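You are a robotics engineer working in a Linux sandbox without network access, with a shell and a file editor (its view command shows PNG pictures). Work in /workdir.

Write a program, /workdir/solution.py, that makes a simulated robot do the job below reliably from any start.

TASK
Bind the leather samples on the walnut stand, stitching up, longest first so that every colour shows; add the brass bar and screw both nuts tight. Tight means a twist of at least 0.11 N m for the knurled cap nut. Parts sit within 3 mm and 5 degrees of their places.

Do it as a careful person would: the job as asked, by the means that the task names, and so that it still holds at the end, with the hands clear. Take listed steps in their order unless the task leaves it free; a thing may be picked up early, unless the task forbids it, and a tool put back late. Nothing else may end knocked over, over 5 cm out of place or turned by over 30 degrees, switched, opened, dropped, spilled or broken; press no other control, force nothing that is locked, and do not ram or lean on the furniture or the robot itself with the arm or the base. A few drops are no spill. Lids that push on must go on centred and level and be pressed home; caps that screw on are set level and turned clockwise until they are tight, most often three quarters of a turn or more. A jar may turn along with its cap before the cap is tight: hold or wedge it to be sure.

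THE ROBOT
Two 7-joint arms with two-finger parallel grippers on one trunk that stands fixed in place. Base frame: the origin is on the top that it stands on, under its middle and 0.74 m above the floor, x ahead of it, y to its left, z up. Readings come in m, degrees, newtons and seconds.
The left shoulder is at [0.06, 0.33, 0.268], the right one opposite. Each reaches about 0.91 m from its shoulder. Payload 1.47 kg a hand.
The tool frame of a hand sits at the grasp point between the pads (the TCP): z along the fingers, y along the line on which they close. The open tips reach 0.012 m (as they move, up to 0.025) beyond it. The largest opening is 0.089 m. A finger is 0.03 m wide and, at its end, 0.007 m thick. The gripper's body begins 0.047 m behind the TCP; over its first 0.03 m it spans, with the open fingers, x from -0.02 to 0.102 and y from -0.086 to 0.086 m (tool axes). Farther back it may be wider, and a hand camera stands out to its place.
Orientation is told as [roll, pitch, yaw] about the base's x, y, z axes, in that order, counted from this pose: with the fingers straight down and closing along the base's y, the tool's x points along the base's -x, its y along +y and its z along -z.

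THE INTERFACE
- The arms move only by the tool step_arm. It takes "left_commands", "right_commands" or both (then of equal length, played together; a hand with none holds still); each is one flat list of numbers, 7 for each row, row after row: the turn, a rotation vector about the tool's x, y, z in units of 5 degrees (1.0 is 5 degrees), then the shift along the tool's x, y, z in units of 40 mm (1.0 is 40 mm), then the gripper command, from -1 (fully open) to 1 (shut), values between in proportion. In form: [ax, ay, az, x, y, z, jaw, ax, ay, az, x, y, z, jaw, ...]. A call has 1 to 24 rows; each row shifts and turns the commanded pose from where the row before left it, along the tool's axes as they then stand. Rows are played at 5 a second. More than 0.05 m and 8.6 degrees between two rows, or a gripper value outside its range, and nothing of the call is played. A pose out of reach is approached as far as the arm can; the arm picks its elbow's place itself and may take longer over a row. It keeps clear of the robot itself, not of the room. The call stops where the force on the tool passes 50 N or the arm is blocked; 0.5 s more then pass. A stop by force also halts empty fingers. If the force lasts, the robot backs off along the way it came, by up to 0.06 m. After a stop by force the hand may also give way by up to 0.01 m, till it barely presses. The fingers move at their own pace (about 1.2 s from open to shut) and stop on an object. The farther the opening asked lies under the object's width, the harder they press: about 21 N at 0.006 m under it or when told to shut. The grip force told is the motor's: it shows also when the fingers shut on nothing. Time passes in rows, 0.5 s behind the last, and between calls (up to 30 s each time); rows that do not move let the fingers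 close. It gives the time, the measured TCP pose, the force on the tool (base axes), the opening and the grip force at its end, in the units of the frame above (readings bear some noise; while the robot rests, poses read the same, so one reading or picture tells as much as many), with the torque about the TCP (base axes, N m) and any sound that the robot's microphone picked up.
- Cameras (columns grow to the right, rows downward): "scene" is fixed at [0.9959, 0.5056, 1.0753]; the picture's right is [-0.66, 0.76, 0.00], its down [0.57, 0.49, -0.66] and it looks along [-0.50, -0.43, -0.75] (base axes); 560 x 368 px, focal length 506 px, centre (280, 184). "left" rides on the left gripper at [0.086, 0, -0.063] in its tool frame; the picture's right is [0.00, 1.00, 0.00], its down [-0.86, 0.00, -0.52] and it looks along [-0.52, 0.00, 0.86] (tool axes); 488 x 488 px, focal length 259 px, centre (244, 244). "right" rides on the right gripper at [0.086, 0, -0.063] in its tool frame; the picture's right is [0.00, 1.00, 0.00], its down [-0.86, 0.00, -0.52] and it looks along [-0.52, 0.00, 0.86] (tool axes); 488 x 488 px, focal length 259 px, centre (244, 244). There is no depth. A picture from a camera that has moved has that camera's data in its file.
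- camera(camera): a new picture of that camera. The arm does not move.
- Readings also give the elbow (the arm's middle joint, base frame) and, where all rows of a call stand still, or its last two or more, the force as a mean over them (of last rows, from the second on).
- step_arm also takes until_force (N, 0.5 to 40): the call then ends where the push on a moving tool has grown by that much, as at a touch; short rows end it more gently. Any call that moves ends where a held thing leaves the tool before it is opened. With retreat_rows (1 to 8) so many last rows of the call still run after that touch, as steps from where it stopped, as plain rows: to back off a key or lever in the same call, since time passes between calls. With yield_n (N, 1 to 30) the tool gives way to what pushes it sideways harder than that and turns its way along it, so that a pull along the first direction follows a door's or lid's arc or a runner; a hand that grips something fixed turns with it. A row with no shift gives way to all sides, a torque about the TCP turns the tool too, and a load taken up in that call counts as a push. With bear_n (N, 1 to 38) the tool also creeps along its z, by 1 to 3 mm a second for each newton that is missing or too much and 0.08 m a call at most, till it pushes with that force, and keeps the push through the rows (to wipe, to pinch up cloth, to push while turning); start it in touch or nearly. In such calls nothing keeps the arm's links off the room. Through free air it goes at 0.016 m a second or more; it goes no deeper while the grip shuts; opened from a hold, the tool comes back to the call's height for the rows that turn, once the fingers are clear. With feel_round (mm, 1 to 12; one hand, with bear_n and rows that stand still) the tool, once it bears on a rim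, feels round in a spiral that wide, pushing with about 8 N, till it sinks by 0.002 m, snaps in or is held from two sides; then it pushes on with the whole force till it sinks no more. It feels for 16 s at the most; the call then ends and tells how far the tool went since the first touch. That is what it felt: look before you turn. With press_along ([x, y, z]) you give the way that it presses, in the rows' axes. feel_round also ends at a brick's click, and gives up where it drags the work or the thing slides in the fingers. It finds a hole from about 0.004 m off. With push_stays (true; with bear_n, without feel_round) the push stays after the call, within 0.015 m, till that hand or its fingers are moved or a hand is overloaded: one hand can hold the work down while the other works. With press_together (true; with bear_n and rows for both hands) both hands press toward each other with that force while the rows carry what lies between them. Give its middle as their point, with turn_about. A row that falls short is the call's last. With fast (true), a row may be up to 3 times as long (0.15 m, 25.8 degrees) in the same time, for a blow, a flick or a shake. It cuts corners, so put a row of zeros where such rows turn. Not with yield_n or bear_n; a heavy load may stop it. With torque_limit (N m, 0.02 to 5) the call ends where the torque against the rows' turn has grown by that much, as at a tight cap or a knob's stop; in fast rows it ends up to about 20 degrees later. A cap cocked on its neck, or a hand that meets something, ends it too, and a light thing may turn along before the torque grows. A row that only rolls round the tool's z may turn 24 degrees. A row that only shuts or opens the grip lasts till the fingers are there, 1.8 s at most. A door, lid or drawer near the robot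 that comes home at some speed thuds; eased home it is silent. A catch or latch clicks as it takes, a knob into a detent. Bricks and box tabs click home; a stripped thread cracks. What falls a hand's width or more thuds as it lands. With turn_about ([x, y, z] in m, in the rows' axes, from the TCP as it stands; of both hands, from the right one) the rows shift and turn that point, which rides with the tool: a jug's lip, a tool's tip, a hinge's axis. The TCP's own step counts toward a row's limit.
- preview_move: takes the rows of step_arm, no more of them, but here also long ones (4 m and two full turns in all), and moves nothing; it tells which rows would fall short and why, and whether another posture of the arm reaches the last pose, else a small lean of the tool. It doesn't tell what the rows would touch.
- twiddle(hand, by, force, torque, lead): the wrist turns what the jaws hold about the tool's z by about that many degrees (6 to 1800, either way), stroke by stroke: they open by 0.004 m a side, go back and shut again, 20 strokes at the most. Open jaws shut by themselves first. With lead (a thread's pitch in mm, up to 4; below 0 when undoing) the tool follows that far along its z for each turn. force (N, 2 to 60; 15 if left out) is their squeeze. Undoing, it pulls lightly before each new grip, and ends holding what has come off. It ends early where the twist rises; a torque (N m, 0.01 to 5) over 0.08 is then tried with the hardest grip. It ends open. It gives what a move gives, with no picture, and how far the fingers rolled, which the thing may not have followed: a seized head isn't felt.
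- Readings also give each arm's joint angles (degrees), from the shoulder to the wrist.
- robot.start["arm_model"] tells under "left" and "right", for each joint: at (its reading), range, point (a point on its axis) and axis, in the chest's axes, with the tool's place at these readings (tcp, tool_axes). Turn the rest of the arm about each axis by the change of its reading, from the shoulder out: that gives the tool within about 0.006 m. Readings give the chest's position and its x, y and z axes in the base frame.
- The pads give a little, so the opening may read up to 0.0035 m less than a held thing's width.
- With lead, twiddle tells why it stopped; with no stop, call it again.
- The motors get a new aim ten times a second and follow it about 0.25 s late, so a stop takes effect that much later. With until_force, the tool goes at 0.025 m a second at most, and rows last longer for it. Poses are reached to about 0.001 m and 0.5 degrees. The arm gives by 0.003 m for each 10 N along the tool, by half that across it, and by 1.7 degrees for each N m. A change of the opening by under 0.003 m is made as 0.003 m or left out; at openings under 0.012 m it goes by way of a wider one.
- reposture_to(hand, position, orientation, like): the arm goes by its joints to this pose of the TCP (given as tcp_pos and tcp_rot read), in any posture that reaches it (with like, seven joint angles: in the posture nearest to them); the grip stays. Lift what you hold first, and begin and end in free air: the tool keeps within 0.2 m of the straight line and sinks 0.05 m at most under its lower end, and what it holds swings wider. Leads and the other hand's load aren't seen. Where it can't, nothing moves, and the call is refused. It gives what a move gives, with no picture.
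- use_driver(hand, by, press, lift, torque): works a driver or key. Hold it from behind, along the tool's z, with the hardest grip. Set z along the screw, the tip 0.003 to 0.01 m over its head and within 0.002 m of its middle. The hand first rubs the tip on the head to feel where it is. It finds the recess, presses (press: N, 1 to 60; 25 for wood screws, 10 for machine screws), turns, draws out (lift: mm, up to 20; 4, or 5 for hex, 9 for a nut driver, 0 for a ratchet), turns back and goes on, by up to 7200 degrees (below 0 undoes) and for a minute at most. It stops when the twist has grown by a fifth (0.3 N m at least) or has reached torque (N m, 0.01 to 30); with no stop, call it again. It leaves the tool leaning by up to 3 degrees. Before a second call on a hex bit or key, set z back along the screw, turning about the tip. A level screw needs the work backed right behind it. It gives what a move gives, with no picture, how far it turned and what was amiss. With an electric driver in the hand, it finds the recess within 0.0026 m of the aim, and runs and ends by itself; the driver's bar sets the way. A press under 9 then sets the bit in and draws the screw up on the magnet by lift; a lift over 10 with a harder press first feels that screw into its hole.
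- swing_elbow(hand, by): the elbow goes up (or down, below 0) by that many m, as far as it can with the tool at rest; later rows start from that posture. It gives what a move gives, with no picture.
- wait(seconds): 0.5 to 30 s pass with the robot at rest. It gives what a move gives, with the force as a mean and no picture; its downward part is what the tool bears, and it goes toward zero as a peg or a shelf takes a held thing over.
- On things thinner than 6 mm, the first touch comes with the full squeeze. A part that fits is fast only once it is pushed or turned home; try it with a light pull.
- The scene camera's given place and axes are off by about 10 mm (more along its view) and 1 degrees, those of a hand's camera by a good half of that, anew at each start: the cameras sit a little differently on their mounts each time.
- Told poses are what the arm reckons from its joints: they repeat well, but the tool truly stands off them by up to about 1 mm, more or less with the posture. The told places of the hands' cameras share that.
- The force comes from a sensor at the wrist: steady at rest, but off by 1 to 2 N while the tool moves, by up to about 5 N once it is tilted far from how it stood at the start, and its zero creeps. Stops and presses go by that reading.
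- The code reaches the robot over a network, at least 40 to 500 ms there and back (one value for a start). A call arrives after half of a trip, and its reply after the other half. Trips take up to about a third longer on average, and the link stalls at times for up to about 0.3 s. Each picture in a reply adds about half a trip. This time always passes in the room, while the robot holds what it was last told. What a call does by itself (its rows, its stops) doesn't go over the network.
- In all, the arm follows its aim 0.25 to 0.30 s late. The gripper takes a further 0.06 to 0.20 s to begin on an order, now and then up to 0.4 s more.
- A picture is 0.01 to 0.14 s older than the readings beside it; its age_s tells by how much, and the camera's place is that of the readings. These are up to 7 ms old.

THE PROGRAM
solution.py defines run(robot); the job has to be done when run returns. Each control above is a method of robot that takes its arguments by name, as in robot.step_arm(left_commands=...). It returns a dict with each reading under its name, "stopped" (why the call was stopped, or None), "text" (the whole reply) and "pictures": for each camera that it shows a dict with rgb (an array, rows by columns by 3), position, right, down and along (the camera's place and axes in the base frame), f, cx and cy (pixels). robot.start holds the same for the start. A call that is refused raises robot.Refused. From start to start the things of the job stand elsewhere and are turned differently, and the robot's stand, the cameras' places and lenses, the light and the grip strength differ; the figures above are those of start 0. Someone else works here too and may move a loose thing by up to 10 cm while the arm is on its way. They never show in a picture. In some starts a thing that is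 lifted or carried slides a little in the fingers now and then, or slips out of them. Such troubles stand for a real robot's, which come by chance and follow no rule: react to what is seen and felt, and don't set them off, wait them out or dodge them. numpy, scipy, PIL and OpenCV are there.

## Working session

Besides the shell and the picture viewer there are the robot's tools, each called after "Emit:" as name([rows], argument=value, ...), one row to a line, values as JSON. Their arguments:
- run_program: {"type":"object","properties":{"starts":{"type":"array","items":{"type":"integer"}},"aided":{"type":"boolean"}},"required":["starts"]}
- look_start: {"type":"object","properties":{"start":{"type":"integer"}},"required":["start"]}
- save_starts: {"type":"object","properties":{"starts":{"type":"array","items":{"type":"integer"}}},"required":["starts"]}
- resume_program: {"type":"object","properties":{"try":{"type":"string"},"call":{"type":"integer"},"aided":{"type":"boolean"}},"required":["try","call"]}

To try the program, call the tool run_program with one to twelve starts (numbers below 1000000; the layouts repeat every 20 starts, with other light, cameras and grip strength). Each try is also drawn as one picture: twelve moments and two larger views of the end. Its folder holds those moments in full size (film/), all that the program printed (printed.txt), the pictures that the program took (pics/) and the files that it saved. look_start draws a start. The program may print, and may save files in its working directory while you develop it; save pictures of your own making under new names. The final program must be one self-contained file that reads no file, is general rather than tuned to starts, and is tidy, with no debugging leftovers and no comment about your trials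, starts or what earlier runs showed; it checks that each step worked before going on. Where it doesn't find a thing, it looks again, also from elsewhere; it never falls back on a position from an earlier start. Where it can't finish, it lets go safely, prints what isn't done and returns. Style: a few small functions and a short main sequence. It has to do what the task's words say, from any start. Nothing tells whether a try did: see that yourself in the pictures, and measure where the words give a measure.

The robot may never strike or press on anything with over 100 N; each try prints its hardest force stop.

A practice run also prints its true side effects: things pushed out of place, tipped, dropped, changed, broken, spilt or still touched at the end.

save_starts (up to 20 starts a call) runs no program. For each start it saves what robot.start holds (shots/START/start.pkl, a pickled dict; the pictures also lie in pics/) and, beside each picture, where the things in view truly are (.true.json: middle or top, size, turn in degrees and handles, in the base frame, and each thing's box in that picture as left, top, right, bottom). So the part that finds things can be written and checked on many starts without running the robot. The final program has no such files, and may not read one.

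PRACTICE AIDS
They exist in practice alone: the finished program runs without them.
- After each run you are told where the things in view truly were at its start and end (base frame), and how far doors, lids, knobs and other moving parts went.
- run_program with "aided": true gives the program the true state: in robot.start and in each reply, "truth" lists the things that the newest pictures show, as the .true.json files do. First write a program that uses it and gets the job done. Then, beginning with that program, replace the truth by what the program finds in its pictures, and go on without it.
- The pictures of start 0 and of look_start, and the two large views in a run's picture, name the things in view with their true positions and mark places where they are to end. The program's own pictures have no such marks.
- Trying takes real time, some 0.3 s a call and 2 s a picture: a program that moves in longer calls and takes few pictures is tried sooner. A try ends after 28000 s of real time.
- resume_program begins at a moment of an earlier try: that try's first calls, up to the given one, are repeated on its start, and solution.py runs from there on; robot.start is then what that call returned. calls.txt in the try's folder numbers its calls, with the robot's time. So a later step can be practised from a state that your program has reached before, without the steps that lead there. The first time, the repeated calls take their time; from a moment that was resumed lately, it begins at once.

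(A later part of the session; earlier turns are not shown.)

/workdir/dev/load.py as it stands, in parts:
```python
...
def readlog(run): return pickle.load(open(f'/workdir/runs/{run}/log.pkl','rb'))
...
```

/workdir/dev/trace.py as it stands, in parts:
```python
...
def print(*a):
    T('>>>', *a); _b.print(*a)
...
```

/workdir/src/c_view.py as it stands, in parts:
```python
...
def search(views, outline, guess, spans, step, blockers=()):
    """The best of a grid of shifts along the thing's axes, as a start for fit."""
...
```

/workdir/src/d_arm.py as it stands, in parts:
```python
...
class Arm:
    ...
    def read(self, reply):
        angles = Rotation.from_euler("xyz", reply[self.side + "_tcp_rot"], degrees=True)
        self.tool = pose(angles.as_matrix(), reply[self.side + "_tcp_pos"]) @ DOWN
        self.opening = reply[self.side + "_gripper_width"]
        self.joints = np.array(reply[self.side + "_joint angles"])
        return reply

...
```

Emit:
run_program(starts=[0,1,2,3,5,6,7,8,9,13,14,19], aided=true)

```text
start 0: the program ran to its end; ended at 637 s after 437 calls; force stops 0; side effects: none; picture: runs/019_start0/film.png
truly, at the start (base frame, m): walnut sample stand middle [0.293, 0.058, 0.044], turned 94.0 degrees; black leather sample middle [0.254, 0.242, 0.019], turned 91.0 degrees; red leather sample middle [0.253, -0.066, 0.019], turned 86.0 degrees; blue leather sample middle [0.235, -0.229, 0.019], turned 86.0 degrees; brown leather sample middle [0.238, 0.16, 0.019], turned 91.0 degrees; green leather sample middle [0.23, -0.146, 0.019], turned 86.0 degrees; orange leather sample middle [0.394, -0.159, 0.019], turned 86.0 degrees; grey leather sample middle [0.401, 0.162, 0.019], turned 91.0 degrees; yellow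 leather sample middle [0.397, -0.241, 0.019], turned 86.0 degrees; pink leather sample middle [0.414, -0.078, 0.019], turned 86.0 degrees; cream leather sample middle [0.414, 0.244, 0.019], turned 91.0 degrees; brass binding bar middle [0.095, 0.075, 0.004], turned 69.0 degrees; knurled cap nut middle [0.445, 0.375, 0.009], turned 2.0 degrees; knurled cap nut middle [0.389, 0.367, 0.009], turned 173.0 degrees; short divider middle [0.391, -0.328, 0.025], turned -180.0 degrees; short divider middle [0.391, -0.37, 0.025], turned -180.0 degrees
truly, at the end (base frame, m): walnut sample stand middle [0.293, 0.058, 0.044], turned 94.0 degrees; black leather sample middle [0.291, 0.058, 0.022], turned 94.0 degrees; red leather sample middle [0.285, 0.057, 0.027], turned 94.0 degrees; blue leather sample middle [0.279, 0.057, 0.032], turned 94.0 degrees; brown leather sample middle [0.273, 0.056, 0.037], turned 94.0 degrees; green leather sample middle [0.267, -0.086, 0.017], turned 86.0 degrees; orange leather sample middle [0.394, -0.159, 0.019], turned 86.0 degrees; grey leather sample middle [0.401, 0.162, 0.019], turned 91.0 degrees; yellow leather sample middle [0.397, -0.241, 0.019], turned 86.0 degrees; pink leather sample middle [0.414, -0.078, 0.019], turned 86.0 degrees; cream leather sample middle [0.414, 0.244, 0.019], turned 91.0 degrees; brass binding bar middle [0.095, 0.075, 0.004], turned 69.0 degrees; knurled cap nut middle [0.445, 0.375, 0.009], turned 2.0 degrees; knurled cap nut middle [0.389, 0.367, 0.009], turned 173.0 degrees; long divider middle [0.416, -0.62, 0.025], turned 90.0 degrees; letter n type middle [0.287, 0.577, 0.02], turned 90.0 degrees
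Trouble: something is in the way of the fingers at sample 5.
Trouble: sample 5 slipped out of the fingers.
Trouble: the fingers did not close on sample 5.
Trouble: the fingers did not close on sample 5.
Trouble: the fingers did not close on sample 5.
Trouble: the fingers did not close on sample 5.
Not done: sample 5, sample 6, sample 7, sample 8, sample 9, sample 10, the bar, the first nut, the second nut

start 1: the program ran to its end; ended at 1089 s after 645 calls; force stops 0; side effects: none; picture: runs/019_start1/film.png
truly, at the start (base frame, m): walnut sample stand middle [0.311, 0.062, 0.044], turned 91.0 degrees; black leather sample middle [0.228, 0.245, 0.019], turned 90.0 degrees; red leather sample middle [0.237, -0.068, 0.019], turned 93.0 degrees; blue leather sample middle [0.24, -0.233, 0.019], turned 93.0 degrees; brown leather sample middle [0.211, 0.163, 0.019], turned 90.0 degrees; green leather sample middle [0.225, -0.151, 0.019], turned 93.0 degrees; orange leather sample middle [0.389, -0.143, 0.019], turned 93.0 degrees; grey leather sample middle [0.375, 0.163, 0.019], turned 90.0 degrees; yellow leather sample middle [0.402, -0.224, 0.019], turned 93.0 degrees; pink leather sample middle [0.398, -0.06, 0.019], turned 93.0 degrees; cream leather sample middle [0.388, 0.245, 0.019], turned 90.0 degrees; brass binding bar middle [0.295, 0.328, 0.012], turned -155.0 degrees; knurled cap nut middle [0.115, 0.224, 0.007], turned 176.0 degrees; knurled cap nut middle [0.162, 0.309, 0.015], turned -49.0 degrees; short divider middle [0.391, -0.328, 0.025], turned -180.0 degrees; short divider middle [0.391, -0.37, 0.025], turned -180.0 degrees
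truly, at the end (base frame, m): walnut sample stand middle [0.31, 0.061, 0.044], turned 91.0 degrees; black leather sample middle [0.307, 0.061, 0.022], turned 91.0 degrees; red leather sample middle [0.301, 0.061, 0.026], turned 91.0 degrees; blue leather sample middle [0.297, 0.062, 0.031], turned 91.0 degrees; brown leather sample middle [0.29, 0.062, 0.036], turned 91.0 degrees; green leather sample middle [0.285, 0.061, 0.041], turned 91.0 degrees; orange leather sample middle [0.28, 0.061, 0.046], turned 91.0 degrees; grey leather sample middle [0.274, 0.061, 0.051], turned 91.0 degrees; yellow leather sample middle [0.268, 0.06, 0.056], turned 91.0 degrees; pink leather sample middle [0.263, 0.061, 0.061], turned 91.0 degrees; cream leather sample middle [0.258, 0.061, 0.066], turned 91.0 degrees; brass binding bar middle [0.245, 0.06, 0.073], turned -89.0 degrees; knurled cap nut middle [0.245, 0.078, 0.084], turned -68.0 degrees; knurled cap nut middle [0.245, 0.042, 0.084], turned 134.0 degrees; long divider middle [0.416, -0.62, 0.025], turned 90.0 degrees; long divider stand middle [0.416, -0.62, 0.009], turned 90.0 degrees
Trouble: something is in the way of the fingers at sample 2.
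Trouble: something is in the way of the fingers at sample 5.
The samples are bound and both nuts are tight.

start 2: the program ran to its end; ended at 951 s after 510 calls; force stops 0; side effects: none; picture: runs/019_start2/film.png
truly, at the start (base frame, m): walnut sample stand middle [0.27, 0.052, 0.044], turned 97.0 degrees; black leather sample middle [0.23, 0.246, 0.019], turned 90.0 degrees; red leather sample middle [0.22, -0.06, 0.019], turned 90.0 degrees; blue leather sample middle [0.215, -0.224, 0.019], turned 90.0 degrees; brown leather sample middle [0.214, 0.164, 0.019], turned 90.0 degrees; green leather sample middle [0.204, -0.142, 0.019], turned 90.0 degrees; orange leather sample middle [0.368, -0.142, 0.019], turned 90.0 degrees; grey leather sample middle [0.377, 0.164, 0.019], turned 90.0 degrees; yellow leather sample middle [0.377, -0.224, 0.019], turned 90.0 degrees; pink leather sample middle [0.382, -0.06, 0.019], turned 90.0 degrees; cream leather sample middle [0.391, 0.246, 0.019], turned 90.0 degrees; brass binding bar middle [0.212, 0.352, 0.012], turned -141.0 degrees; knurled cap nut middle [0.488, 0.169, 0.007], turned 18.0 degrees; knurled cap nut middle [0.415, 0.066, 0.007], turned 80.0 degrees; short divider middle [0.391, -0.328, 0.025], turned -180.0 degrees; short divider middle [0.391, -0.37, 0.025], turned -180.0 degrees
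truly, at the end (base frame, m): walnut sample stand middle [0.269, 0.052, 0.044], turned 97.0 degrees; black leather sample middle [0.266, 0.051, 0.022], turned 97.0 degrees; red leather sample middle [0.26, 0.051, 0.026], turned 97.0 degrees; blue leather sample middle [0.255, 0.05, 0.031], turned 97.0 degrees; brown leather sample middle [0.249, 0.05, 0.036], turned 97.0 degrees; green leather sample middle [0.244, 0.049, 0.041], turned 97.0 degrees; orange leather sample middle [0.239, 0.049, 0.046], turned 97.0 degrees; grey leather sample middle [0.234, 0.048, 0.051], turned 97.0 degrees; yellow leather sample middle [0.227, 0.046, 0.056], turned 97.0 degrees; pink leather sample middle [0.222, 0.047, 0.061], turned 97.0 degrees; cream leather sample middle [0.217, 0.046, 0.066], turned 97.0 degrees; brass binding bar middle [0.205, 0.044, 0.073], turned 97.0 degrees; knurled cap nut middle [0.207, 0.026, 0.084], turned -80.0 degrees; knurled cap nut middle [0.202, 0.062, 0.084], turned -37.0 degrees; long divider middle [0.416, -0.62, 0.025], turned 90.0 degrees; long divider stand middle [0.416, -0.62, 0.009], turned 90.0 degrees
The samples are bound and both nuts are tight.

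start 3: the program ran to its end; ended at 1147 s after 780 calls; force stops 0; side effects: none; picture: runs/019_start3/film.png
truly, at the start (base frame, m): walnut sample stand middle [0.244, 0.055, 0.044], turned 88.0 degrees; black leather sample middle [0.228, 0.245, 0.019], turned 90.0 degrees; red leather sample middle [0.214, -0.062, 0.019], turned 84.0 degrees; blue leather sample middle [0.193, -0.225, 0.019], turned 84.0 degrees; brown leather sample middle [0.211, 0.163, 0.019], turned 90.0 degrees; green leather sample middle [0.19, -0.142, 0.019], turned 84.0 degrees; orange leather sample middle [0.353, -0.158, 0.019], turned 84.0 degrees; grey leather sample middle [0.375, 0.163, 0.019], turned 90.0 degrees; yellow leather sample middle [0.354, -0.24, 0.019], turned 84.0 degrees; pink leather sample middle [0.375, -0.077, 0.019], turned 84.0 degrees; cream leather sample middle [0.388, 0.245, 0.019], turned 90.0 degrees; brass binding bar middle [0.315, 0.321, 0.012], turned 127.0 degrees; knurled cap nut middle [0.461, 0.348, 0.007], turned -21.0 degrees; knurled cap nut middle [0.095, 0.175, 0.007], turned 69.0 degrees; short divider middle [0.391, -0.328, 0.025], turned -180.0 degrees; short divider middle [0.391, -0.37, 0.025], turned -180.0 degrees
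truly, at the end (base frame, m): walnut sample stand middle [0.265, 0.0, 0.044], turned 82.0 degrees; black leather sample middle [0.262, 0.0, 0.022], turned 81.0 degrees; red leather sample middle [0.256, 0.001, 0.026], turned 81.0 degrees; blue leather sample middle [0.251, 0.002, 0.031], turned 82.0 degrees; brown leather sample middle [0.246, 0.003, 0.036], turned 82.0 degrees; green leather sample middle [0.24, 0.004, 0.041], turned 82.0 degrees; orange leather sample middle [0.235, 0.003, 0.046], turned 80.0 degrees; grey leather sample middle [0.229, 0.003, 0.051], turned 79.0 degrees; yellow leather sample middle [0.224, 0.005, 0.056], turned 79.0 degrees; pink leather sample middle [0.218, 0.006, 0.061], turned 79.0 degrees; cream leather sample middle [0.213, 0.008, 0.066], turned 80.0 degrees; brass binding bar middle [0.201, 0.01, 0.073], turned 80.0 degrees; knurled cap nut middle [0.198, -0.008, 0.084], turned 129.0 degrees; knurled cap nut middle [0.009, 0.224, 0.007], turned 70.0 degrees; long divider middle [0.416, -0.62, 0.025], turned 90.0 degrees; letter n type middle [0.287, 0.577, 0.02], turned 90.0 degrees
Trouble: the fingers did not close on the bar.
Trouble: the second nut is not where it was.
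Trouble: the stand is not to be seen.
Trouble: the stand is not to be seen.
Trouble: the stand is not to be seen.
Trouble: the stand is not to be seen.
Trouble: the stand is not to be seen.
Not done: the second nut

start 5: the program ran to its end; ended at 1544 s after 1067 calls; force stops 0; side effects: none; picture: runs/019_start5/film.png
truly, at the start (base frame, m): walnut sample stand middle [0.282, 0.062, 0.044], turned 87.0 degrees; black leather sample middle [0.241, 0.247, 0.019], turned 91.0 degrees; red leather sample middle [0.23, -0.079, 0.019], turned 89.0 degrees; blue leather sample middle [0.222, -0.243, 0.019], turned 89.0 degrees; brown leather sample middle [0.226, 0.164, 0.019], turned 91.0 degrees; green leather sample middle [0.212, -0.161, 0.019], turned 89.0 degrees; orange leather sample middle [0.376, -0.164, 0.019], turned 89.0 degrees; grey leather sample middle [0.39, 0.167, 0.019], turned 91.0 degrees; yellow leather sample middle [0.384, -0.246, 0.019], turned 89.0 degrees; pink leather sample middle [0.391, -0.082, 0.019], turned 89.0 degrees; cream leather sample middle [0.402, 0.249, 0.019], turned 91.0 degrees; brass binding bar middle [0.093, 0.125, 0.004], turned -95.0 degrees; knurled cap nut middle [0.26, 0.351, 0.015], turned -84.0 degrees; knurled cap nut middle [0.177, 0.31, 0.015], turned -13.0 degrees; short divider middle [0.391, -0.328, 0.025], turned -180.0 degrees; short divider middle [0.391, -0.37, 0.025], turned -180.0 degrees
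truly, at the end (base frame, m): walnut sample stand middle [0.281, 0.062, 0.044], turned 88.0 degrees; black leather sample middle [0.277, 0.062, 0.022], turned 88.0 degrees; red leather sample middle [0.272, 0.061, 0.026], turned 88.0 degrees; blue leather sample middle [0.267, 0.063, 0.031], turned 88.0 degrees; brown leather sample middle [0.261, 0.063, 0.036], turned 88.0 degrees; green leather sample middle [0.255, 0.063, 0.041], turned 87.0 degrees; orange leather sample middle [0.25, 0.063, 0.046], turned 87.0 degrees; grey leather sample middle [0.244, 0.064, 0.051], turned 88.0 degrees; yellow leather sample middle [0.239, 0.064, 0.056], turned 88.0 degrees; pink leather sample middle [0.233, 0.063, 0.061], turned 88.0 degrees; cream leather sample middle [0.228, 0.064, 0.066], turned 88.0 degrees; brass binding bar middle [0.216, 0.065, 0.073], turned -92.0 degrees; long divider middle [0.416, -0.62, 0.025], turned 90.0 degrees; long divider stand middle [0.416, -0.62, 0.009], turned 90.0 degrees; walnut shoe-care box middle [0.27, -0.62, 0.022], turned 90.0 degrees; short divider middle [0.391, -0.412, 0.025], turned -180.0 degrees
Trouble: something is in the way of the fingers at sample 10.
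Trouble: the bar does not go over the posts.
Trouble: the bar does not go over the posts.
Trouble: the fingers did not close on the bar.
Trouble: the bar slipped out of the fingers.
The samples are bound and both nuts are tight.

start 6: the program ran to its end; ended at 1657 s after 1024 calls; force stops 0; side effects: none; picture: runs/019_start6/film.png
truly, at the start (base frame, m): walnut sample stand middle [0.23, 0.065, 0.044], turned 90.0 degrees; black leather sample middle [0.228, 0.245, 0.019], turned 90.0 degrees; red leather sample middle [0.242, -0.072, 0.019], turned 90.0 degrees; blue leather sample middle [0.237, -0.236, 0.019], turned 90.0 degrees; brown leather sample middle [0.211, 0.163, 0.019], turned 90.0 degrees; green leather sample middle [0.226, -0.154, 0.019], turned 90.0 degrees; orange leather sample middle [0.39, -0.154, 0.019], turned 90.0 degrees; grey leather sample middle [0.375, 0.163, 0.019], turned 90.0 degrees; yellow leather sample middle [0.399, -0.236, 0.019], turned 90.0 degrees; pink leather sample middle [0.404, -0.072, 0.019], turned 90.0 degrees; cream leather sample middle [0.388, 0.245, 0.019], turned 90.0 degrees; brass binding bar middle [0.467, 0.295, 0.004], turned 93.0 degrees; knurled cap nut middle [0.292, 0.371, 0.009], turned -5.0 degrees; knurled cap nut middle [0.249, 0.303, 0.015], turned 179.0 degrees; short divider middle [0.391, -0.328, 0.025], turned -180.0 degrees; short divider middle [0.391, -0.37, 0.025], turned -180.0 degrees
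truly, at the end (base frame, m): walnut sample stand middle [0.229, 0.066, 0.044], turned 89.0 degrees; black leather sample middle [0.227, 0.065, 0.022], turned 89.0 degrees; red leather sample middle [0.22, 0.065, 0.026], turned 89.0 degrees; blue leather sample middle [0.215, 0.066, 0.031], turned 89.0 degrees; brown leather sample middle [0.21, 0.067, 0.036], turned 89.0 degrees; green leather sample middle [0.204, 0.066, 0.041], turned 89.0 degrees; orange leather sample middle [0.198, 0.066, 0.046], turned 89.0 degrees; grey leather sample middle [0.194, 0.067, 0.051], turned 89.0 degrees; yellow leather sample middle [0.188, 0.067, 0.056], turned 90.0 degrees; pink leather sample middle [0.182, 0.066, 0.061], turned 89.0 degrees; cream leather sample middle [0.178, 0.067, 0.066], turned 89.0 degrees; brass binding bar middle [0.165, 0.066, 0.073], turned 89.0 degrees; knurled cap nut middle [0.164, 0.049, 0.084], turned -129.0 degrees; knurled cap nut middle [0.165, 0.085, 0.084], turned -180.0 degrees; long divider middle [0.416, -0.62, 0.025], turned 90.0 degrees; letter a type middle [0.287, 0.523, 0.02], turned 90.0 degrees
Trouble: the bar does not go over the posts.
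Trouble: the fingers did not close on the first nut.
Trouble: the fingers did not close on the first nut.
Trouble: the second nut does not go onto its post.
The samples are bound and both nuts are tight.

start 7: the program ran to its end; ended at 1747 s after 1095 calls; force stops 0; side effects: none; picture: runs/019_start7/film.png
truly, at the start (base frame, m): walnut sample stand middle [0.232, 0.069, 0.044], turned 90.0 degrees; black leather sample middle [0.228, 0.245, 0.019], turned 90.0 degrees; red leather sample middle [0.182, -0.034, 0.019], turned 91.0 degrees; blue leather sample middle [0.18, -0.198, 0.019], turned 91.0 degrees; brown leather sample middle [0.212, 0.163, 0.019], turned 90.0 degrees; green leather sample middle [0.167, -0.117, 0.019], turned 91.0 degrees; orange leather sample middle [0.332, -0.113, 0.019], turned 91.0 degrees; grey leather sample middle [0.375, 0.163, 0.019], turned 90.0 degrees; yellow leather sample middle [0.343, -0.195, 0.019], turned 91.0 degrees; pink leather sample middle [0.343, -0.031, 0.019], turned 91.0 degrees; cream leather sample middle [0.388, 0.245, 0.019], turned 90.0 degrees; brass binding bar middle [0.072, 0.149, 0.004], turned -122.0 degrees; knurled cap nut middle [0.269, 0.296, 0.015], turned 75.0 degrees; knurled cap nut middle [0.183, 0.37, 0.011], turned 99.0 degrees; short divider middle [0.391, -0.328, 0.025], turned -180.0 degrees; red dauber middle [0.281, -0.33, 0.058], turned 90.0 degrees
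truly, at the end (base frame, m): walnut sample stand middle [0.231, 0.067, 0.044], turned 91.0 degrees; black leather sample middle [0.228, 0.067, 0.022], turned 91.0 degrees; red leather sample middle [0.223, 0.067, 0.026], turned 91.0 degrees; blue leather sample middle [0.217, 0.067, 0.031], turned 91.0 degrees; brown leather sample middle [0.211, 0.067, 0.036], turned 91.0 degrees; green leather sample middle [0.206, 0.067, 0.041], turned 91.0 degrees; orange leather sample middle [0.2, 0.067, 0.046], turned 91.0 degrees; grey leather sample middle [0.195, 0.067, 0.051], turned 91.0 degrees; yellow leather sample middle [0.19, 0.067, 0.056], turned 91.0 degrees; pink leather sample middle [0.184, 0.067, 0.061], turned 91.0 degrees; cream leather sample middle [0.179, 0.067, 0.066], turned 91.0 degrees; brass binding bar middle [0.166, 0.066, 0.073], turned -89.0 degrees; knurled cap nut middle [0.167, 0.048, 0.084], turned 43.0 degrees; knurled cap nut middle [0.166, 0.084, 0.084], turned 153.0 degrees; long divider middle [0.416, -0.62, 0.025], turned 90.0 degrees; long divider stand middle [0.416, -0.62, 0.009], turned 90.0 degrees
Trouble: the fingers did not close on sample 3.
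Trouble: the bar slipped out of the fingers.
Trouble: the fingers did not close on the bar.
Trouble: the bar is out of reach.
Trouble: the fingers did not close on the bar.
Trouble: the second nut is not where it was.
The samples are bound and both nuts are tight.

start 8: the program ran to its end; ended at 975 s after 692 calls; force stops 0; side effects: none; picture: runs/019_start8/film.png
truly, at the start (base frame, m): walnut sample stand middle [0.288, 0.046, 0.044], turned 87.0 degrees; black leather sample middle [0.243, 0.243, 0.019], turned 86.0 degrees; red leather sample middle [0.226, -0.094, 0.019], turned 89.0 degrees; blue leather sample middle [0.219, -0.258, 0.019], turned 89.0 degrees; brown leather sample middle [0.221, 0.162, 0.019], turned 86.0 degrees; green leather sample middle [0.209, -0.176, 0.019], turned 89.0 degrees; orange leather sample middle [0.373, -0.177, 0.019], turned 89.0 degrees; grey leather sample middle [0.384, 0.152, 0.019], turned 86.0 degrees; yellow leather sample middle [0.381, -0.259, 0.019], turned 89.0 degrees; pink leather sample middle [0.388, -0.095, 0.019], turned 89.0 degrees; cream leather sample middle [0.403, 0.233, 0.019], turned 86.0 degrees; brass binding bar middle [0.09, 0.164, 0.004], turned 49.0 degrees; knurled cap nut middle [0.177, 0.392, 0.007], turned 111.0 degrees; knurled cap nut middle [0.443, 0.34, 0.015], turned -131.0 degrees; short divider middle [0.391, -0.328, 0.025], turned -180.0 degrees; short divider middle [0.391, -0.37, 0.025], turned -180.0 degrees
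truly, at the end (base frame, m): walnut sample stand middle [0.302, 0.041, 0.044], turned 87.0 degrees; black leather sample middle [0.299, 0.041, 0.021], turned 87.0 degrees; red leather sample middle [0.294, 0.041, 0.026], turned 87.0 degrees; blue leather sample middle [0.289, 0.042, 0.031], turned 87.0 degrees; brown leather sample middle [0.283, 0.042, 0.036], turned 87.0 degrees; green leather sample middle [0.277, 0.042, 0.041], turned 87.0 degrees; orange leather sample middle [0.272, 0.042, 0.046], turned 87.0 degrees; grey leather sample middle [0.266, 0.042, 0.051], turned 87.0 degrees; yellow leather sample middle [0.261, 0.043, 0.056], turned 88.0 degrees; pink leather sample middle [0.255, 0.043, 0.061], turned 88.0 degrees; cream leather sample middle [0.25, 0.043, 0.066], turned 87.0 degrees; brass binding bar middle [0.096, 0.162, 0.004], turned 43.0 degrees; knurled cap nut middle [0.177, 0.392, 0.007], turned 111.0 degrees; knurled cap nut middle [0.443, 0.34, 0.015], turned -131.0 degrees; long divider middle [0.416, -0.62, 0.025], turned 90.0 degrees; letter a type middle [0.287, 0.523, 0.02], turned 90.0 degrees
Trouble: something is in the way of the fingers at sample 2.
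Trouble: the right arm did not get through.
Trouble: the bar is out of reach.
Trouble: the right arm did not get through.
Trouble: the fingers did not close on the bar.
Trouble: the right arm did not get through.
Trouble: the bar slipped out of the fingers.
Not done: the bar, the first nut, the second nut

start 9: the program ran to its end; ended at 845 s after 671 calls; force stops 0; side effects: none; picture: runs/019_start9/film.png
truly, at the start (base frame, m): walnut sample stand middle [0.312, 0.046, 0.044], turned 91.0 degrees; black leather sample middle [0.228, 0.245, 0.019], turned 90.0 degrees; red leather sample middle [0.177, -0.076, 0.019], turned 92.0 degrees; blue leather sample middle [0.178, -0.24, 0.019], turned 92.0 degrees; brown leather sample middle [0.211, 0.163, 0.019], turned 90.0 degrees; green leather sample middle [0.164, -0.158, 0.019], turned 92.0 degrees; orange leather sample middle [0.328, -0.152, 0.019], turned 92.0 degrees; grey leather sample middle [0.375, 0.163, 0.019], turned 90.0 degrees; yellow leather sample middle [0.34, -0.234, 0.019], turned 92.0 degrees; pink leather sample middle [0.339, -0.07, 0.019], turned 92.0 degrees; cream leather sample middle [0.388, 0.245, 0.019], turned 90.0 degrees; brass binding bar middle [0.174, 0.363, 0.011], turned 168.0 degrees; knurled cap nut middle [0.47, 0.244, 0.007], turned -68.0 degrees; knurled cap nut middle [0.48, 0.2, 0.007], turned -19.0 degrees; short divider middle [0.391, -0.328, 0.025], turned -180.0 degrees; short divider middle [0.391, -0.37, 0.025], turned -180.0 degrees
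truly, at the end (base frame, m): walnut sample stand middle [0.312, 0.046, 0.044], turned 91.0 degrees; black leather sample middle [0.309, 0.047, 0.021], turned 91.0 degrees; red leather sample middle [0.304, 0.046, 0.026], turned 91.0 degrees; blue leather sample middle [0.298, 0.046, 0.031], turned 91.0 degrees; brown leather sample middle [0.292, 0.046, 0.036], turned 91.0 degrees; green leather sample middle [0.288, 0.045, 0.041], turned 91.0 degrees; orange leather sample middle [0.282, 0.045, 0.046], turned 91.0 degrees; grey leather sample middle [0.276, 0.046, 0.051], turned 91.0 degrees; yellow leather sample middle [0.27, 0.046, 0.056], turned 91.0 degrees; pink leather sample middle [0.265, 0.045, 0.061], turned 91.0 degrees; cream leather sample middle [0.26, 0.046, 0.066], turned 91.0 degrees; brass binding bar middle [0.174, 0.363, 0.011], turned 168.0 degrees; knurled cap nut middle [0.47, 0.244, 0.007], turned -68.0 degrees; knurled cap nut middle [0.48, 0.2, 0.007], turned -19.0 degrees; long divider middle [0.416, -0.62, 0.025], turned 90.0 degrees; letter n type middle [0.287, 0.577, 0.02], turned 90.0 degrees
Trouble: sample 3 is out of reach.
Trouble: the bar is out of reach.
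Trouble: the fingers did not close on the bar.
Trouble: the bar is out of reach.
Trouble: the bar is out of reach.
Trouble: the bar is out of reach.
Trouble: the bar is out of reach.
Not done: the bar, the first nut, the second nut

start 13: the program ran to its end; ended at 1430 s after 803 calls; force stops 0; side effects: none; picture: runs/019_start13/film.png
truly, at the start (base frame, m): walnut sample stand middle [0.32, 0.062, 0.044], turned 86.0 degrees; black leather sample middle [0.228, 0.245, 0.019], turned 90.0 degrees; red leather sample middle [0.186, -0.054, 0.019], turned 88.0 degrees; blue leather sample middle [0.175, -0.218, 0.019], turned 88.0 degrees; brown leather sample middle [0.211, 0.163, 0.019], turned 90.0 degrees; green leather sample middle [0.166, -0.136, 0.019], turned 88.0 degrees; orange leather sample middle [0.331, -0.141, 0.019], turned 88.0 degrees; grey leather sample middle [0.375, 0.163, 0.019], turned 90.0 degrees; yellow leather sample middle [0.337, -0.224, 0.019], turned 88.0 degrees; pink leather sample middle [0.347, -0.06, 0.019], turned 88.0 degrees; cream leather sample middle [0.388, 0.245, 0.019], turned 90.0 degrees; brass binding bar middle [0.201, 0.327, 0.012], turned 90.0 degrees; knurled cap nut middle [0.334, 0.239, 0.015], turned 20.0 degrees; knurled cap nut middle [0.302, 0.374, 0.007], turned -174.0 degrees; short divider middle [0.391, -0.328, 0.025], turned -180.0 degrees; short divider middle [0.391, -0.37, 0.025], turned -180.0 degrees
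truly, at the end (base frame, m): walnut sample stand middle [0.32, 0.063, 0.044], turned 86.0 degrees; black leather sample middle [0.317, 0.064, 0.022], turned 86.0 degrees; red leather sample middle [0.312, 0.064, 0.026], turned 86.0 degrees; blue leather sample middle [0.305, 0.064, 0.031], turned 85.0 degrees; brown leather sample middle [0.301, 0.064, 0.036], turned 85.0 degrees; green leather sample middle [0.295, 0.062, 0.041], turned 83.0 degrees; orange leather sample middle [0.289, 0.064, 0.046], turned 86.0 degrees; grey leather sample middle [0.284, 0.065, 0.051], turned 85.0 degrees; yellow leather sample middle [0.279, 0.066, 0.056], turned 86.0 degrees; pink leather sample middle [0.273, 0.067, 0.061], turned 86.0 degrees; cream leather sample middle [0.268, 0.067, 0.066], turned 86.0 degrees; brass binding bar middle [0.255, 0.068, 0.073], turned -94.0 degrees; knurled cap nut middle [0.254, 0.049, 0.084], turned -111.0 degrees; knurled cap nut middle [0.256, 0.085, 0.084], turned -161.0 degrees; long divider middle [0.416, -0.62, 0.025], turned 90.0 degrees; letter n type middle [0.287, 0.577, 0.02], turned 90.0 degrees
Trouble: sample 5 slipped out of the fingers.
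Trouble: the second nut does not go onto its post.
The samples are bound and both nuts are tight.

start 14: the program ran to its end; ended at 1120 s after 779 calls; force stops 0; side effects: none; picture: runs/019_start14/film.png
truly, at the start (base frame, m): walnut sample stand middle [0.36, 0.049, 0.044], turned -91.0 degrees; black leather sample middle [0.228, 0.245, 0.019], turned 90.0 degrees; red leather sample middle [0.248, -0.074, 0.019], turned 88.0 degrees; blue leather sample middle [0.236, -0.238, 0.019], turned 88.0 degrees; brown leather sample middle [0.211, 0.163, 0.019], turned 90.0 degrees; green leather sample middle [0.228, -0.155, 0.019], turned 88.0 degrees; orange leather sample middle [0.392, -0.161, 0.019], turned 88.0 degrees; grey leather sample middle [0.375, 0.163, 0.019], turned 90.0 degrees; yellow leather sample middle [0.399, -0.244, 0.019], turned 88.0 degrees; pink leather sample middle [0.409, -0.08, 0.019], turned 88.0 degrees; cream leather sample middle [0.388, 0.245, 0.019], turned 90.0 degrees; knurled cap nut middle [0.47, 0.245, 0.007], turned -143.0 degrees; knurled cap nut middle [0.017, 0.256, 0.007], turned 98.0 degrees; short divider middle [0.391, -0.328, 0.025], turned -180.0 degrees; short divider middle [0.391, -0.37, 0.025], turned -180.0 degrees; red dauber middle [0.281, -0.33, 0.058], turned 90.0 degrees
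truly, at the end (base frame, m): walnut sample stand middle [0.36, 0.049, 0.044], turned -91.0 degrees; black leather sample middle [0.363, 0.049, 0.021], turned -91.0 degrees; red leather sample middle [0.368, 0.048, 0.026], turned -91.0 degrees; blue leather sample middle [0.375, 0.049, 0.031], turned -92.0 degrees; brown leather sample middle [0.38, 0.049, 0.036], turned -92.0 degrees; green leather sample middle [0.385, 0.047, 0.041], turned -91.0 degrees; orange leather sample middle [0.391, 0.047, 0.046], turned -91.0 degrees; grey leather sample middle [0.397, 0.047, 0.051], turned -91.0 degrees; yellow leather sample middle [0.402, 0.048, 0.056], turned -92.0 degrees; pink leather sample middle [0.407, 0.047, 0.061], turned -91.0 degrees; cream leather sample middle [0.412, 0.047, 0.066], turned -91.0 degrees; brass binding bar middle [0.218, 0.382, 0.008], turned 34.0 degrees; knurled cap nut middle [0.47, 0.245, 0.007], turned -143.0 degrees; knurled cap nut middle [0.017, 0.256, 0.007], turned 98.0 degrees; long divider middle [0.416, -0.62, 0.025], turned 90.0 degrees; letter a type middle [0.287, 0.523, 0.02], turned 90.0 degrees
Trouble: the fingers did not close on sample 7.
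Trouble: the fingers did not close on the bar.
Trouble: the fingers did not close on the bar.
Trouble: the right arm did not get through.
Trouble: the fingers did not close on the bar.
Trouble: the fingers did not close on the bar.
Trouble: the right arm did not get through.
Not done: the bar, the first nut, the second nut

start 19: the program ran to its end; ended at 836 s after 666 calls; force stops 0; side effects: none; picture: runs/019_start19/film.png
truly, at the start (base frame, m): walnut sample stand middle [0.305, 0.055, 0.044], turned 86.0 degrees; black leather sample middle [0.228, 0.245, 0.019], turned 90.0 degrees; red leather sample middle [0.219, -0.072, 0.019], turned 95.0 degrees; blue leather sample middle [0.229, -0.236, 0.019], turned 95.0 degrees; brown leather sample middle [0.211, 0.163, 0.019], turned 90.0 degrees; green leather sample middle [0.21, -0.155, 0.019], turned 95.0 degrees; orange leather sample middle [0.374, -0.14, 0.019], turned 95.0 degrees; grey leather sample middle [0.375, 0.163, 0.019], turned 90.0 degrees; yellow leather sample middle [0.39, -0.221, 0.019], turned 95.0 degrees; pink leather sample middle [0.38, -0.058, 0.019], turned 95.0 degrees; cream leather sample middle [0.388, 0.245, 0.019], turned 90.0 degrees; brass binding bar middle [0.456, 0.331, 0.011], turned -179.0 degrees; knurled cap nut middle [0.054, 0.087, 0.007], turned -67.0 degrees; knurled cap nut middle [0.461, 0.253, 0.011], turned -104.0 degrees; short divider middle [0.391, -0.328, 0.025], turned -180.0 degrees; short divider middle [0.391, -0.37, 0.025], turned -180.0 degrees
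truly, at the end (base frame, m): walnut sample stand middle [0.305, 0.055, 0.044], turned 86.0 degrees; black leather sample middle [0.302, 0.056, 0.021], turned 86.0 degrees; red leather sample middle [0.296, 0.055, 0.026], turned 87.0 degrees; blue leather sample middle [0.291, 0.056, 0.031], turned 87.0 degrees; brown leather sample middle [0.285, 0.056, 0.036], turned 87.0 degrees; green leather sample middle [0.28, 0.057, 0.041], turned 87.0 degrees; orange leather sample middle [0.274, 0.057, 0.046], turned 87.0 degrees; grey leather sample middle [0.27, 0.057, 0.051], turned 86.0 degrees; yellow leather sample middle [0.264, 0.057, 0.056], turned 87.0 degrees; pink leather sample middle [0.258, 0.058, 0.061], turned 86.0 degrees; cream leather sample middle [0.253, 0.058, 0.066], turned 87.0 degrees; brass binding bar middle [0.456, 0.331, 0.011], turned -179.0 degrees; knurled cap nut middle [0.054, 0.087, 0.007], turned -67.0 degrees; knurled cap nut middle [0.461, 0.253, 0.011], turned -103.0 degrees; long divider middle [0.416, -0.62, 0.025], turned 90.0 degrees; letter n type middle [0.287, 0.577, 0.02], turned 90.0 degrees
Trouble: something is in the way of the fingers at sample 5.
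Trouble: reposture_to was refused: it found no way there; nothing moved.
Trouble: the fingers did not close on the bar.
Trouble: the fingers did not close on the bar.
Trouble: the fingers did not close on the bar.
Trouble: the fingers did not close on the bar.
Trouble: the bar is out of reach.
Trouble: something is in the way of the fingers at the bar.
Not done: the bar, the first nut, the second nut
```

```bash
cd /workdir; for d in runs/019*; do echo -n "$d $(stat -c %y $d/printed.txt | cut -c12-16); "; done; echo; cat > tr.sh <<'E'
#!/bin/bash
# tr.sh run pattern [before] [max]
grep -B${3:-6} -m${4:-3} -E "$2" /workdir/runs/$1/trace.txt | sed -E 's/ +/ /g; s/ cpu ?[0-9]+//; s/stopped in row [0-9]+ \((left|right) hand\): //; s/-0\.0 /0 /g; s/ 0\.0 / 0 /g' | cut -c1-${W:-210}
E
chmod +x tr.sh; for s in 0 1 5 8 19; do echo "== $s"; ./tr.sh 019_start$s "in the way of the fingers at sample" 5 1 | grep -v stitching; done; echo; grep -h stitching runs/019*/trace.txt | awk '{print $NF}' | sort -n | head -20 | tr '\n' ' '
```

```text
runs/019_start0 22:06; runs/019_start1 22:27; runs/019_start13 22:32; runs/019_start14 22:13; runs/019_start19 22:09; runs/019_start2 22:29; runs/019_start3 22:22; runs/019_start5 22:32; runs/019_start6 22:35; runs/019_start7 22:35; runs/019_start8 22:11; runs/019_start9 22:10; 
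== 0
[ 251.1 #169] park right
[ 255.3 #172] choose 6 -> left 0.00 [230.0 -145.8 36.6 | -180.0 0 175.7] [268.1 56.5 59.3 | -180.0 0 -176.6]
[ 269.1 #178] picture 25 left [234.8 -148.4 67.3 | -179.8 0.3 176.0]
[ 269.1 #178] refit -> ([190.0 -142.2 20.5 | 0 0.1 -4.6], 0.871)
[ 272.5 #180] >>> Trouble: something is in the way of the fingers at sample 5.
== 1
[ 119.5 #85] park right
[ 122.4 #88] choose 6 -> left 0.00 [235.2 -69.2 36.6 | -180.0 0 -177.1] [300.9 62.4 44.1 | 180.0 0 -179.4]
[ 134.9 #94] picture 16 left [233.1 -69.0 60.3 | 179.3 -0.3 -177.4]
[ 134.9 #94] refit -> ([180.0 -72.3 21.9 | 0.2 0.3 3.1], 0.725)
[ 137.8 #96] >>> Trouble: something is in the way of the fingers at sample 2.
== 5
[ 389.4 #310] park left
[ 392.4 #313] choose 9 -> right 0.00 [402.2 249.6 36.6 | -180.0 0 -178.8] [228.9 64.7 84.0 | 180.0 0 177.3]
[ 404.5 #319] picture 41 right [396.9 249.6 63.2 | -179.8 -0.3 -178.3]
[ 404.5 #319] refit -> ([388.9 249.2 20.8 | 0 0 0.9], 0.895)
[ 407.5 #321] >>> Trouble: something is in the way of the fingers at sample 10.
== 8
[ 129.0 #85] park right
[ 132.4 #88] choose 6 -> left 0.00 [224.6 -94.0 36.6 | -180.0 0 179.5] [277.5 46.1 44.4 | -180.0 0 177.5]
[ 146.0 #94] picture 16 left [221.9 -94.9 63.8 | 179.9 0 179.2]
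[ 146.0 #94] refit -> ([169.0 -93.5 21.3 | 0.1 0.3 -0.6], 0.725)
[ 149.5 #96] >>> Trouble: something is in the way of the fingers at sample 2.
== 19
[ 226.5 #169] park right
[ 229.3 #172] choose 6 -> left 0.00 [210.6 -154.7 36.6 | -180.0 0 -174.8] [280.0 56.6 58.9 | 180.0 0 176.7]
[ 242.6 #178] picture 25 left [206.6 -154.9 63.4 | 180.0 0 -175.1]
[ 242.6 #178] refit -> ([170.6 -158.7 20.7 | 0 0.1 5.4], 0.881)
[ 245.6 #180] >>> Trouble: something is in the way of the fingers at sample 5.

3.863 6.369 7.185 7.282 7.482 7.550 7.585 8.550 8.816 9.295 9.326 9.540 9.728 9.747 9.789 10.034 10.317 10.531 10.714 11.015 
```

```bash
cd /workdir; cat > dev/calls.py <<'E'
import sys; sys.path.insert(0,'/workdir')
from dev.load import *
from scipy.spatial.transform import Rotation
run,a,b=sys.argv[1],int(sys.argv[2]),int(sys.argv[3]); log=[x for x in readlog(run) if x[0]!='note']
for i in range(a,min(b+1,len(log))):
    n,kw,r=log[i]; side='left' if 'left_commands' in kw else 'right' if 'right_commands' in kw else kw.get('hand') or kw.get('camera') or side
    s=f"#{i} {n} {side[0]} "
    if n in('step_arm','preview_move'):
        R=np.array(kw[side+'_commands']).reshape(-1,7); s+=f"{len(R)}rows jaw{R[-1,6]:.2f} {kw.get('until_force','')} "
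    if n=='reposture_to': s+=str(np.round(np.array(kw['position'])*1e3,1))
    if side+'_tcp_pos' in r and n!='preview_move':
        s+=f"-> {np.round(np.array(r[side+'_tcp_pos'])*1e3,1)} {r[side+'_tcp_rot']} w{r[side+'_gripper_width']*1e3:.1f} F{r[side+'_contact_force']}"
        if len(sys.argv)>4: s+=f" J{np.round(r[side+'_joint angles']).astype(int)}"
    if r.get('stopped'): s+=' STOP '+r['stopped'][-70:]
    print(s)
E
python dev/calls.py 019_start0 173 180 j; python dev/calls.py 019_start1 89 96 j;  python dev/calls.py 019_start1 0 8 j
```

```text
#173 step_arm l 1rows jaw-1.00  -> [366.8 587.1 317.9] [-0.1, 0.1, 80.1] w88.8 F[0.2, 0.2, 0.0] J[ -37  -15   -2  118   -1   77 -139]
#174 step_arm l 24rows jaw-0.49  -> [494.7 182.9 189.9] [0.0, 0.1, 35.3] w66.0 F[0.2, 0.2, 0.0] J[  -6    0   25  123    0   57 -126]
#175 step_arm l 21rows jaw-0.49  -> [ 235.2 -148.2   72.9] [-0.1, -0.3, -3.9] w66.0 F[0.2, 0.3, -0.4] J[ 30  26  42 118 -26  44 -96]
#176 step_arm l 1rows jaw-0.49  -> [ 234.6 -148.5   67. ] [-0.2, -0.2, -3.9] w66.0 F[0.0, 0.5, -0.1] J[ 30  27  42 118 -26  44 -96]
#177 wait l -> [ 234.8 -148.4   67.3] [-0.2, -0.3, -3.9] w66.0 F[-0.1, 0.3, 0.0] J[ 30  27  42 118 -26  44 -96]
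#178 camera l 
#179 step_arm l 2rows jaw-0.49  -> [ 233.7 -147.    66.2] [0.2, 0.1, -4.4] w66.0 F[0.4, 0.3, -0.3] J[ 30  27  42 118 -26  44 -96]
#180 step_arm l 3rows jaw-0.49 6 -> [ 232.8 -147.    35.7] [0.2, 0.1, -4.4] w66.0 F[0.0, 0.2, -0.1] J[ 32  31  39 118 -30  41 -94]
#89 step_arm l 1rows jaw-1.00  -> [365.9 587.7 318. ] [0.0, -0.1, 80.1] w88.8 F[-0.4, 0.2, -0.2] J[ -37  -16   -2  118   -1   77 -139]
#90 step_arm l 24rows jaw-0.49  -> [456.9 190.3 179.8] [0.5, -0.2, 37.0] w66.0 F[-0.1, 0.1, 0.0] J[  -7   -6   26  132    3   55 -126]
#91 step_arm l 19rows jaw-0.49  -> [233.3 -68.9  65.8] [0.7, 0.2, 2.5] w66.0 F[-0.2, 0.3, -0.2] J[ 18  14  48 134 -18  38 -98]
#92 step_arm l 1rows jaw-0.49  -> [233.  -68.9  60.1] [0.7, 0.3, 2.6] w66.0 F[-0.4, -0.2, -0.1] J[ 19  16  47 135 -19  37 -97]
#93 wait l -> [233.1 -69.   60.3] [0.7, 0.3, 2.6] w66.0 F[-0.3, -0.1, 0.0] J[ 19  16  47 135 -19  37 -97]
#94 camera l 
#95 step_arm l 2rows jaw-0.49  -> [233.4 -68.9  62.9] [0.2, 0.1, 3.1] w66.0 F[-0.2, 0.4, 0.0] J[ 18  15  47 135 -18  36 -97]
#96 step_arm l 3rows jaw-0.49 6 -> [232.9 -68.8  33.4] [0.2, 0.2, 3.1] w66.0 F[-0.3, 0.0, 0.1] J[ 22  20  43 135 -25  33 -92]Traceback (most recent call last):
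  File "/workdir/dev/calls.py", line 6, in <module>
    n,kw,r=log[i]; side='left' if 'left_commands' in kw else 'right' if 'right_commands' in kw else kw.get('hand') or kw.get('camera') or side
                                                                                                                                          ^^^^
NameError: name 'side' is not defined. Did you mean: 'slice'?
```

```bash
cd /workdir; sed -i "s/^run,a,b=/side='left'; run,a,b=/" dev/calls.py; cat > /tmp/r9.py <<'E'
import sys,re; sys.path.insert(0,'/workdir')
from dev.load import *
for d in sorted(glob.glob('/workdir/runs/019*')):
    run=d.split('/')[-1]; L=open(d+'/trace.txt').read().split('\n'); log=[x for x in readlog(run) if x[0]!='note']
    for i,l in enumerate(L):
        if 'did not close' in l or 'slipped' in l:
            c=int(re.search(r'#(\d+)',l).group(1)); n,kw,r=log[c]; side='left' if 'left_commands' in kw else 'right'
            name='brass' if 'bar' in l else 'nut' if 'nut' in l else ['black','red','blue','brown','green','orange','grey','yellow','pink','cream'][int(re.search(r'sample (\d+)',l).group(1))-1]+' l'
            tr=next(x[2]['truth'] for x in reversed(log[:c]) if x[0]=='camera')
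            t=[(np.round(np.array(x['centre'])*1e3).astype(int).tolist(),x['yaw'],x['tilt']) for x in tr if name in x['name'] and np.linalg.norm(np.array(x['centre'])-r[side+'_tcp_pos'])<0.1]
            print(run[9:],c,l.split('Trouble: ')[1][-28:],side[0],np.round(np.array(r[side+'_tcp_pos'])*1e3).astype(int),np.round(r[side+'_tcp_rot']).astype(int),'w',round(r[side+'_gripper_width']*1e3,1),t)
E
python /tmp/r9.py
```

```text
0 221  slipped out of the fingers. l [278 -50  94] [ 0  0 -1] w 44.8 []
0 273 s did not close on sample 5. l [272 -87  48] [18 44  9] w 44.8 [([267, -83, 17], 87.0, 15)]
0 329 s did not close on sample 5. r [272 -88  47] [17 44  8] w 44.8 [([267, -84, 17], 87.0, 15)]
0 381 s did not close on sample 5. l [277 -90  48] [22 56 15] w 44.8 [([267, -86, 17], 86.0, 14)]
0 433 s did not close on sample 5. l [276 -90  47] [23 56 16] w 44.8 [([267, -86, 17], 86.0, 14)]
13 222  slipped out of the fingers. l [295  67  68] [ 0  0 -4] w 41.1 [([325, 62, 104], 86.0, 0)]
14 244 s did not close on sample 7. l [375 163  44] [0 0 0] w 45.1 [([375, 163, 19], 90.0, 0)]
14 469 rs did not close on the bar. r [223 380  41] [ -8  34 -61] w 44.8 [([220, 380, 8], 33.0, 11)]
14 538 rs did not close on the bar. r [222 379  41] [ -7  36 -61] w 44.8 [([220, 380, 8], 33.0, 11)]
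14 652 rs did not close on the bar. l [225 375  39] [-10  50 -64] w 44.8 [([220, 380, 8], 33.0, 11)]
14 717 rs did not close on the bar. r [224 380  41] [ -8  34 -62] w 44.8 [([220, 380, 8], 33.0, 11)]
19 388 rs did not close on the bar. l [460 336  42] [ 21  44 106] w 44.9 [([456, 331, 11], -179.0, 15)]
19 449 rs did not close on the bar. l [298  54 100] [ 0 48 -3] w 44.9 []
19 502 rs did not close on the bar. l [460 337  42] [ 21  43 105] w 44.9 [([456, 331, 11], -179.0, 15)]
19 553 rs did not close on the bar. l [460 321  40] [ -29   57 -114] w 44.9 [([456, 331, 11], -179.0, 15)]
3 351 rs did not close on the bar. r [315 320  39] [   0    0 -143] w 44.9 [([315, 321, 12], 127.0, 0)]
5 694 rs did not close on the bar. l [366 326  40] [ 0  0 91] w 45.4 [([366, 318, 12], -179.0, 0)]
5 757  slipped out of the fingers. l [342 190  74] [  0   0 146] w 44.6 []
6 577  not close on the first nut. l [344 -70  40] [   0  -45 -120] w 7.6 [([335, -85, 15], 124.0, 0)]
6 634  not close on the first nut. l [342 -74  41] [   0  -45 -120] w 5.7 [([333, -89, 15], 121.0, 0)]
7 149 s did not close on sample 3. l [ 180 -198   45] [0 0 1] w 44.8 [([180, -198, 19], 91.0, 0)]
7 518  slipped out of the fingers. r [ 78 146  51] [  0   0 -31] w 44.8 [([72, 149, 4], -122.0, 0)]
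7 598 rs did not close on the bar. r [ 77 148  31] [  0   0 -49] w 45.2 [([75, 148, 4], -140.0, 0)]
7 728 rs did not close on the bar. r [ 76 148  31] [  0   0 -50] w 45.2 [([75, 148, 4], -140.0, 0)]
8 557 rs did not close on the bar. r [ 89 164  32] [  0   0 139] w 45.1 [([90, 164, 4], 49.0, 0)]
8 688  slipped out of the fingers. r [136 141  58] [   0    0 -175] w 44.8 [([91, 166, 4], 49.0, 0)]
9 482 rs did not close on the bar. l [313  48  91] [   0  -21 -178] w 44.8 []
```

```bash
cd /workdir; for x in "14 sample 7" "7 sample 3" "3 the bar" "8 the bar"; do set -- $x; echo "== $x"; ./tr.sh 019_start$1 "did not close on $2 $3" 5 1 | grep -v stitching; done; ./tr.sh 019_start7 "bar slipped" 10 1;  python dev/calls.py 019_start3 347 351
```

```text
== 14 sample 7
[ 367.7 #234] locate -> None sample 7 @[345.3 162.3 21.0 | 0 0 0.2]
[ 367.7 #235] choose 9 -> left 0.00 [374.3 162.4 36.6 | 180.0 0 -179.8] [396.1 47.7 69.1 | 180.0 0 -1.3]
[ 377.7 #241] picture 31 left [374.0 162.7 66.5 | 179.9 -0.1 -179.8]
[ 377.7 #241] refit -> ([345.7 162.8 20.8 | 0.1 0.3 0.1], 0.774)
[ 382.4 #244] >>> Trouble: the fingers did not close on sample 7.
== 7 sample 3
[ 189.8 #137] park right
[ 193.5 #140] choose 6 -> left 0.00 [179.6 -197.7 36.6 | -180.0 0 -178.6] [219.1 68.5 48.7 | 180.0 0 -179.7]
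[ 208.1 #146] picture 22 left [179.6 -196.5 67.7 | 179.7 -0.1 -178.3]
[ 208.1 #146] refit -> ([129.4 -199.3 20.9 | 0.1 0.2 1.3], 0.878)
[ 212.7 #149] >>> Trouble: the fingers did not close on sample 3.
== 3 the bar
[ 450.4 #343] fit_bar -> ([314.7 320.8 15.6 | 0 0.0 -142.8], 0.767)
[ 450.4 #343] locate -> None the bar @[314.7 320.8 16.0 | 0 0.0 -142.8]
[ 450.4 #344] choose 6 -> right 0.00 [314.7 320.8 31.6 | 180.0 0 37.2] [178.8 57.3 91.7 | 180.0 0 178.1]
[ 455.3 #348] picture 45 right [314.0 320.6 62.3 | -179.9 0.1 37.4]
[ 455.3 #348] refit -> ([314.5 320.6 15.6 | 0.1 0.1 -142.8], 0.875)
[ 459.9 #351] >>> Trouble: the fingers did not close on the bar.
== 8 the bar
[ 764.7 #549] fit_bar -> ([89.5 164.0 7.9 | 0 0 139.1], 0.746)
[ 764.7 #549] locate -> None the bar @[89.5 164.0 8.0 | 0 0 139.1]
[ 764.7 #550] choose 6 -> right 0.00 [89.5 164.0 23.6 | -180.0 0 -40.9] [231.1 44.4 91.8 | -180.0 0 177.3]
[ 770.8 #554] picture 80 right [89.8 163.9 53.4 | 180.0 0.1 -40.8]
[ 770.8 #554] refit -> ([89.3 164.0 7.9 | -0.1 0.2 139.0], 0.850)
[ 775.5 #557] >>> Trouble: the fingers did not close on the bar.
[ 651.4 #507] picture 66 right [73.1 147.5 98.2 | -179.8 0 90.1]
[ 651.4 #507] look_round -> [2]
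[ 651.4 #507] fit_bar -> ([73.1 148.9 7.9 | 0 0 148.2], 0.790)
[ 651.4 #507] locate -> None the bar @[73.1 148.9 8.0 | 0 0 148.2]
[ 651.4 #508] choose 5 -> right 0.00 [73.1 148.9 23.6 | 180.0 0 148.2] [167.8 68.6 91.6 | 180.0 0 -179.8]
[ 657.4 #513] picture 67 right [73.0 149.0 53.0 | -179.9 0.1 148.3]
[ 657.4 #513] refit -> ([73.4 149.1 7.1 | 0 -0.1 148.2], 0.887)
[ 662.1 #516] pick_up -> True the bar
[ 662.1 #516] thread . the bar
[ 663.8 #518] stopped right the held thing left [77.6 146.5 50.8 | 180.0 0.1 149.4] goal [198.1 68.8 130.8 | -179.9 0.2 -179.7]
[ 663.8 #518] >>> Trouble: the bar slipped out of the fingers.
#347 wait l -> [366.4 587.2 318. ] [-0.2, 0.0, 79.8] w88.5 F[-0.2, 0.1, 0.4]
#348 camera r 
#349 step_arm r 2rows jaw-0.49  -> [314.1 321.   67.8] [-0.1, -0.2, -142.5] w65.9 F[-0.4, -1.0, -0.8]
#350 step_arm r 3rows jaw-0.49 6 -> [314.4 320.2  38. ] [-0.1, -0.1, -142.6] w65.9 F[-0.7, -0.6, -0.1]
#351 step_arm r 1rows jaw-0.01  -> [314.8 320.4  39.2] [0.1, 0.0, -142.6] w44.9 F[-0.4, -0.3, 1.3]
```

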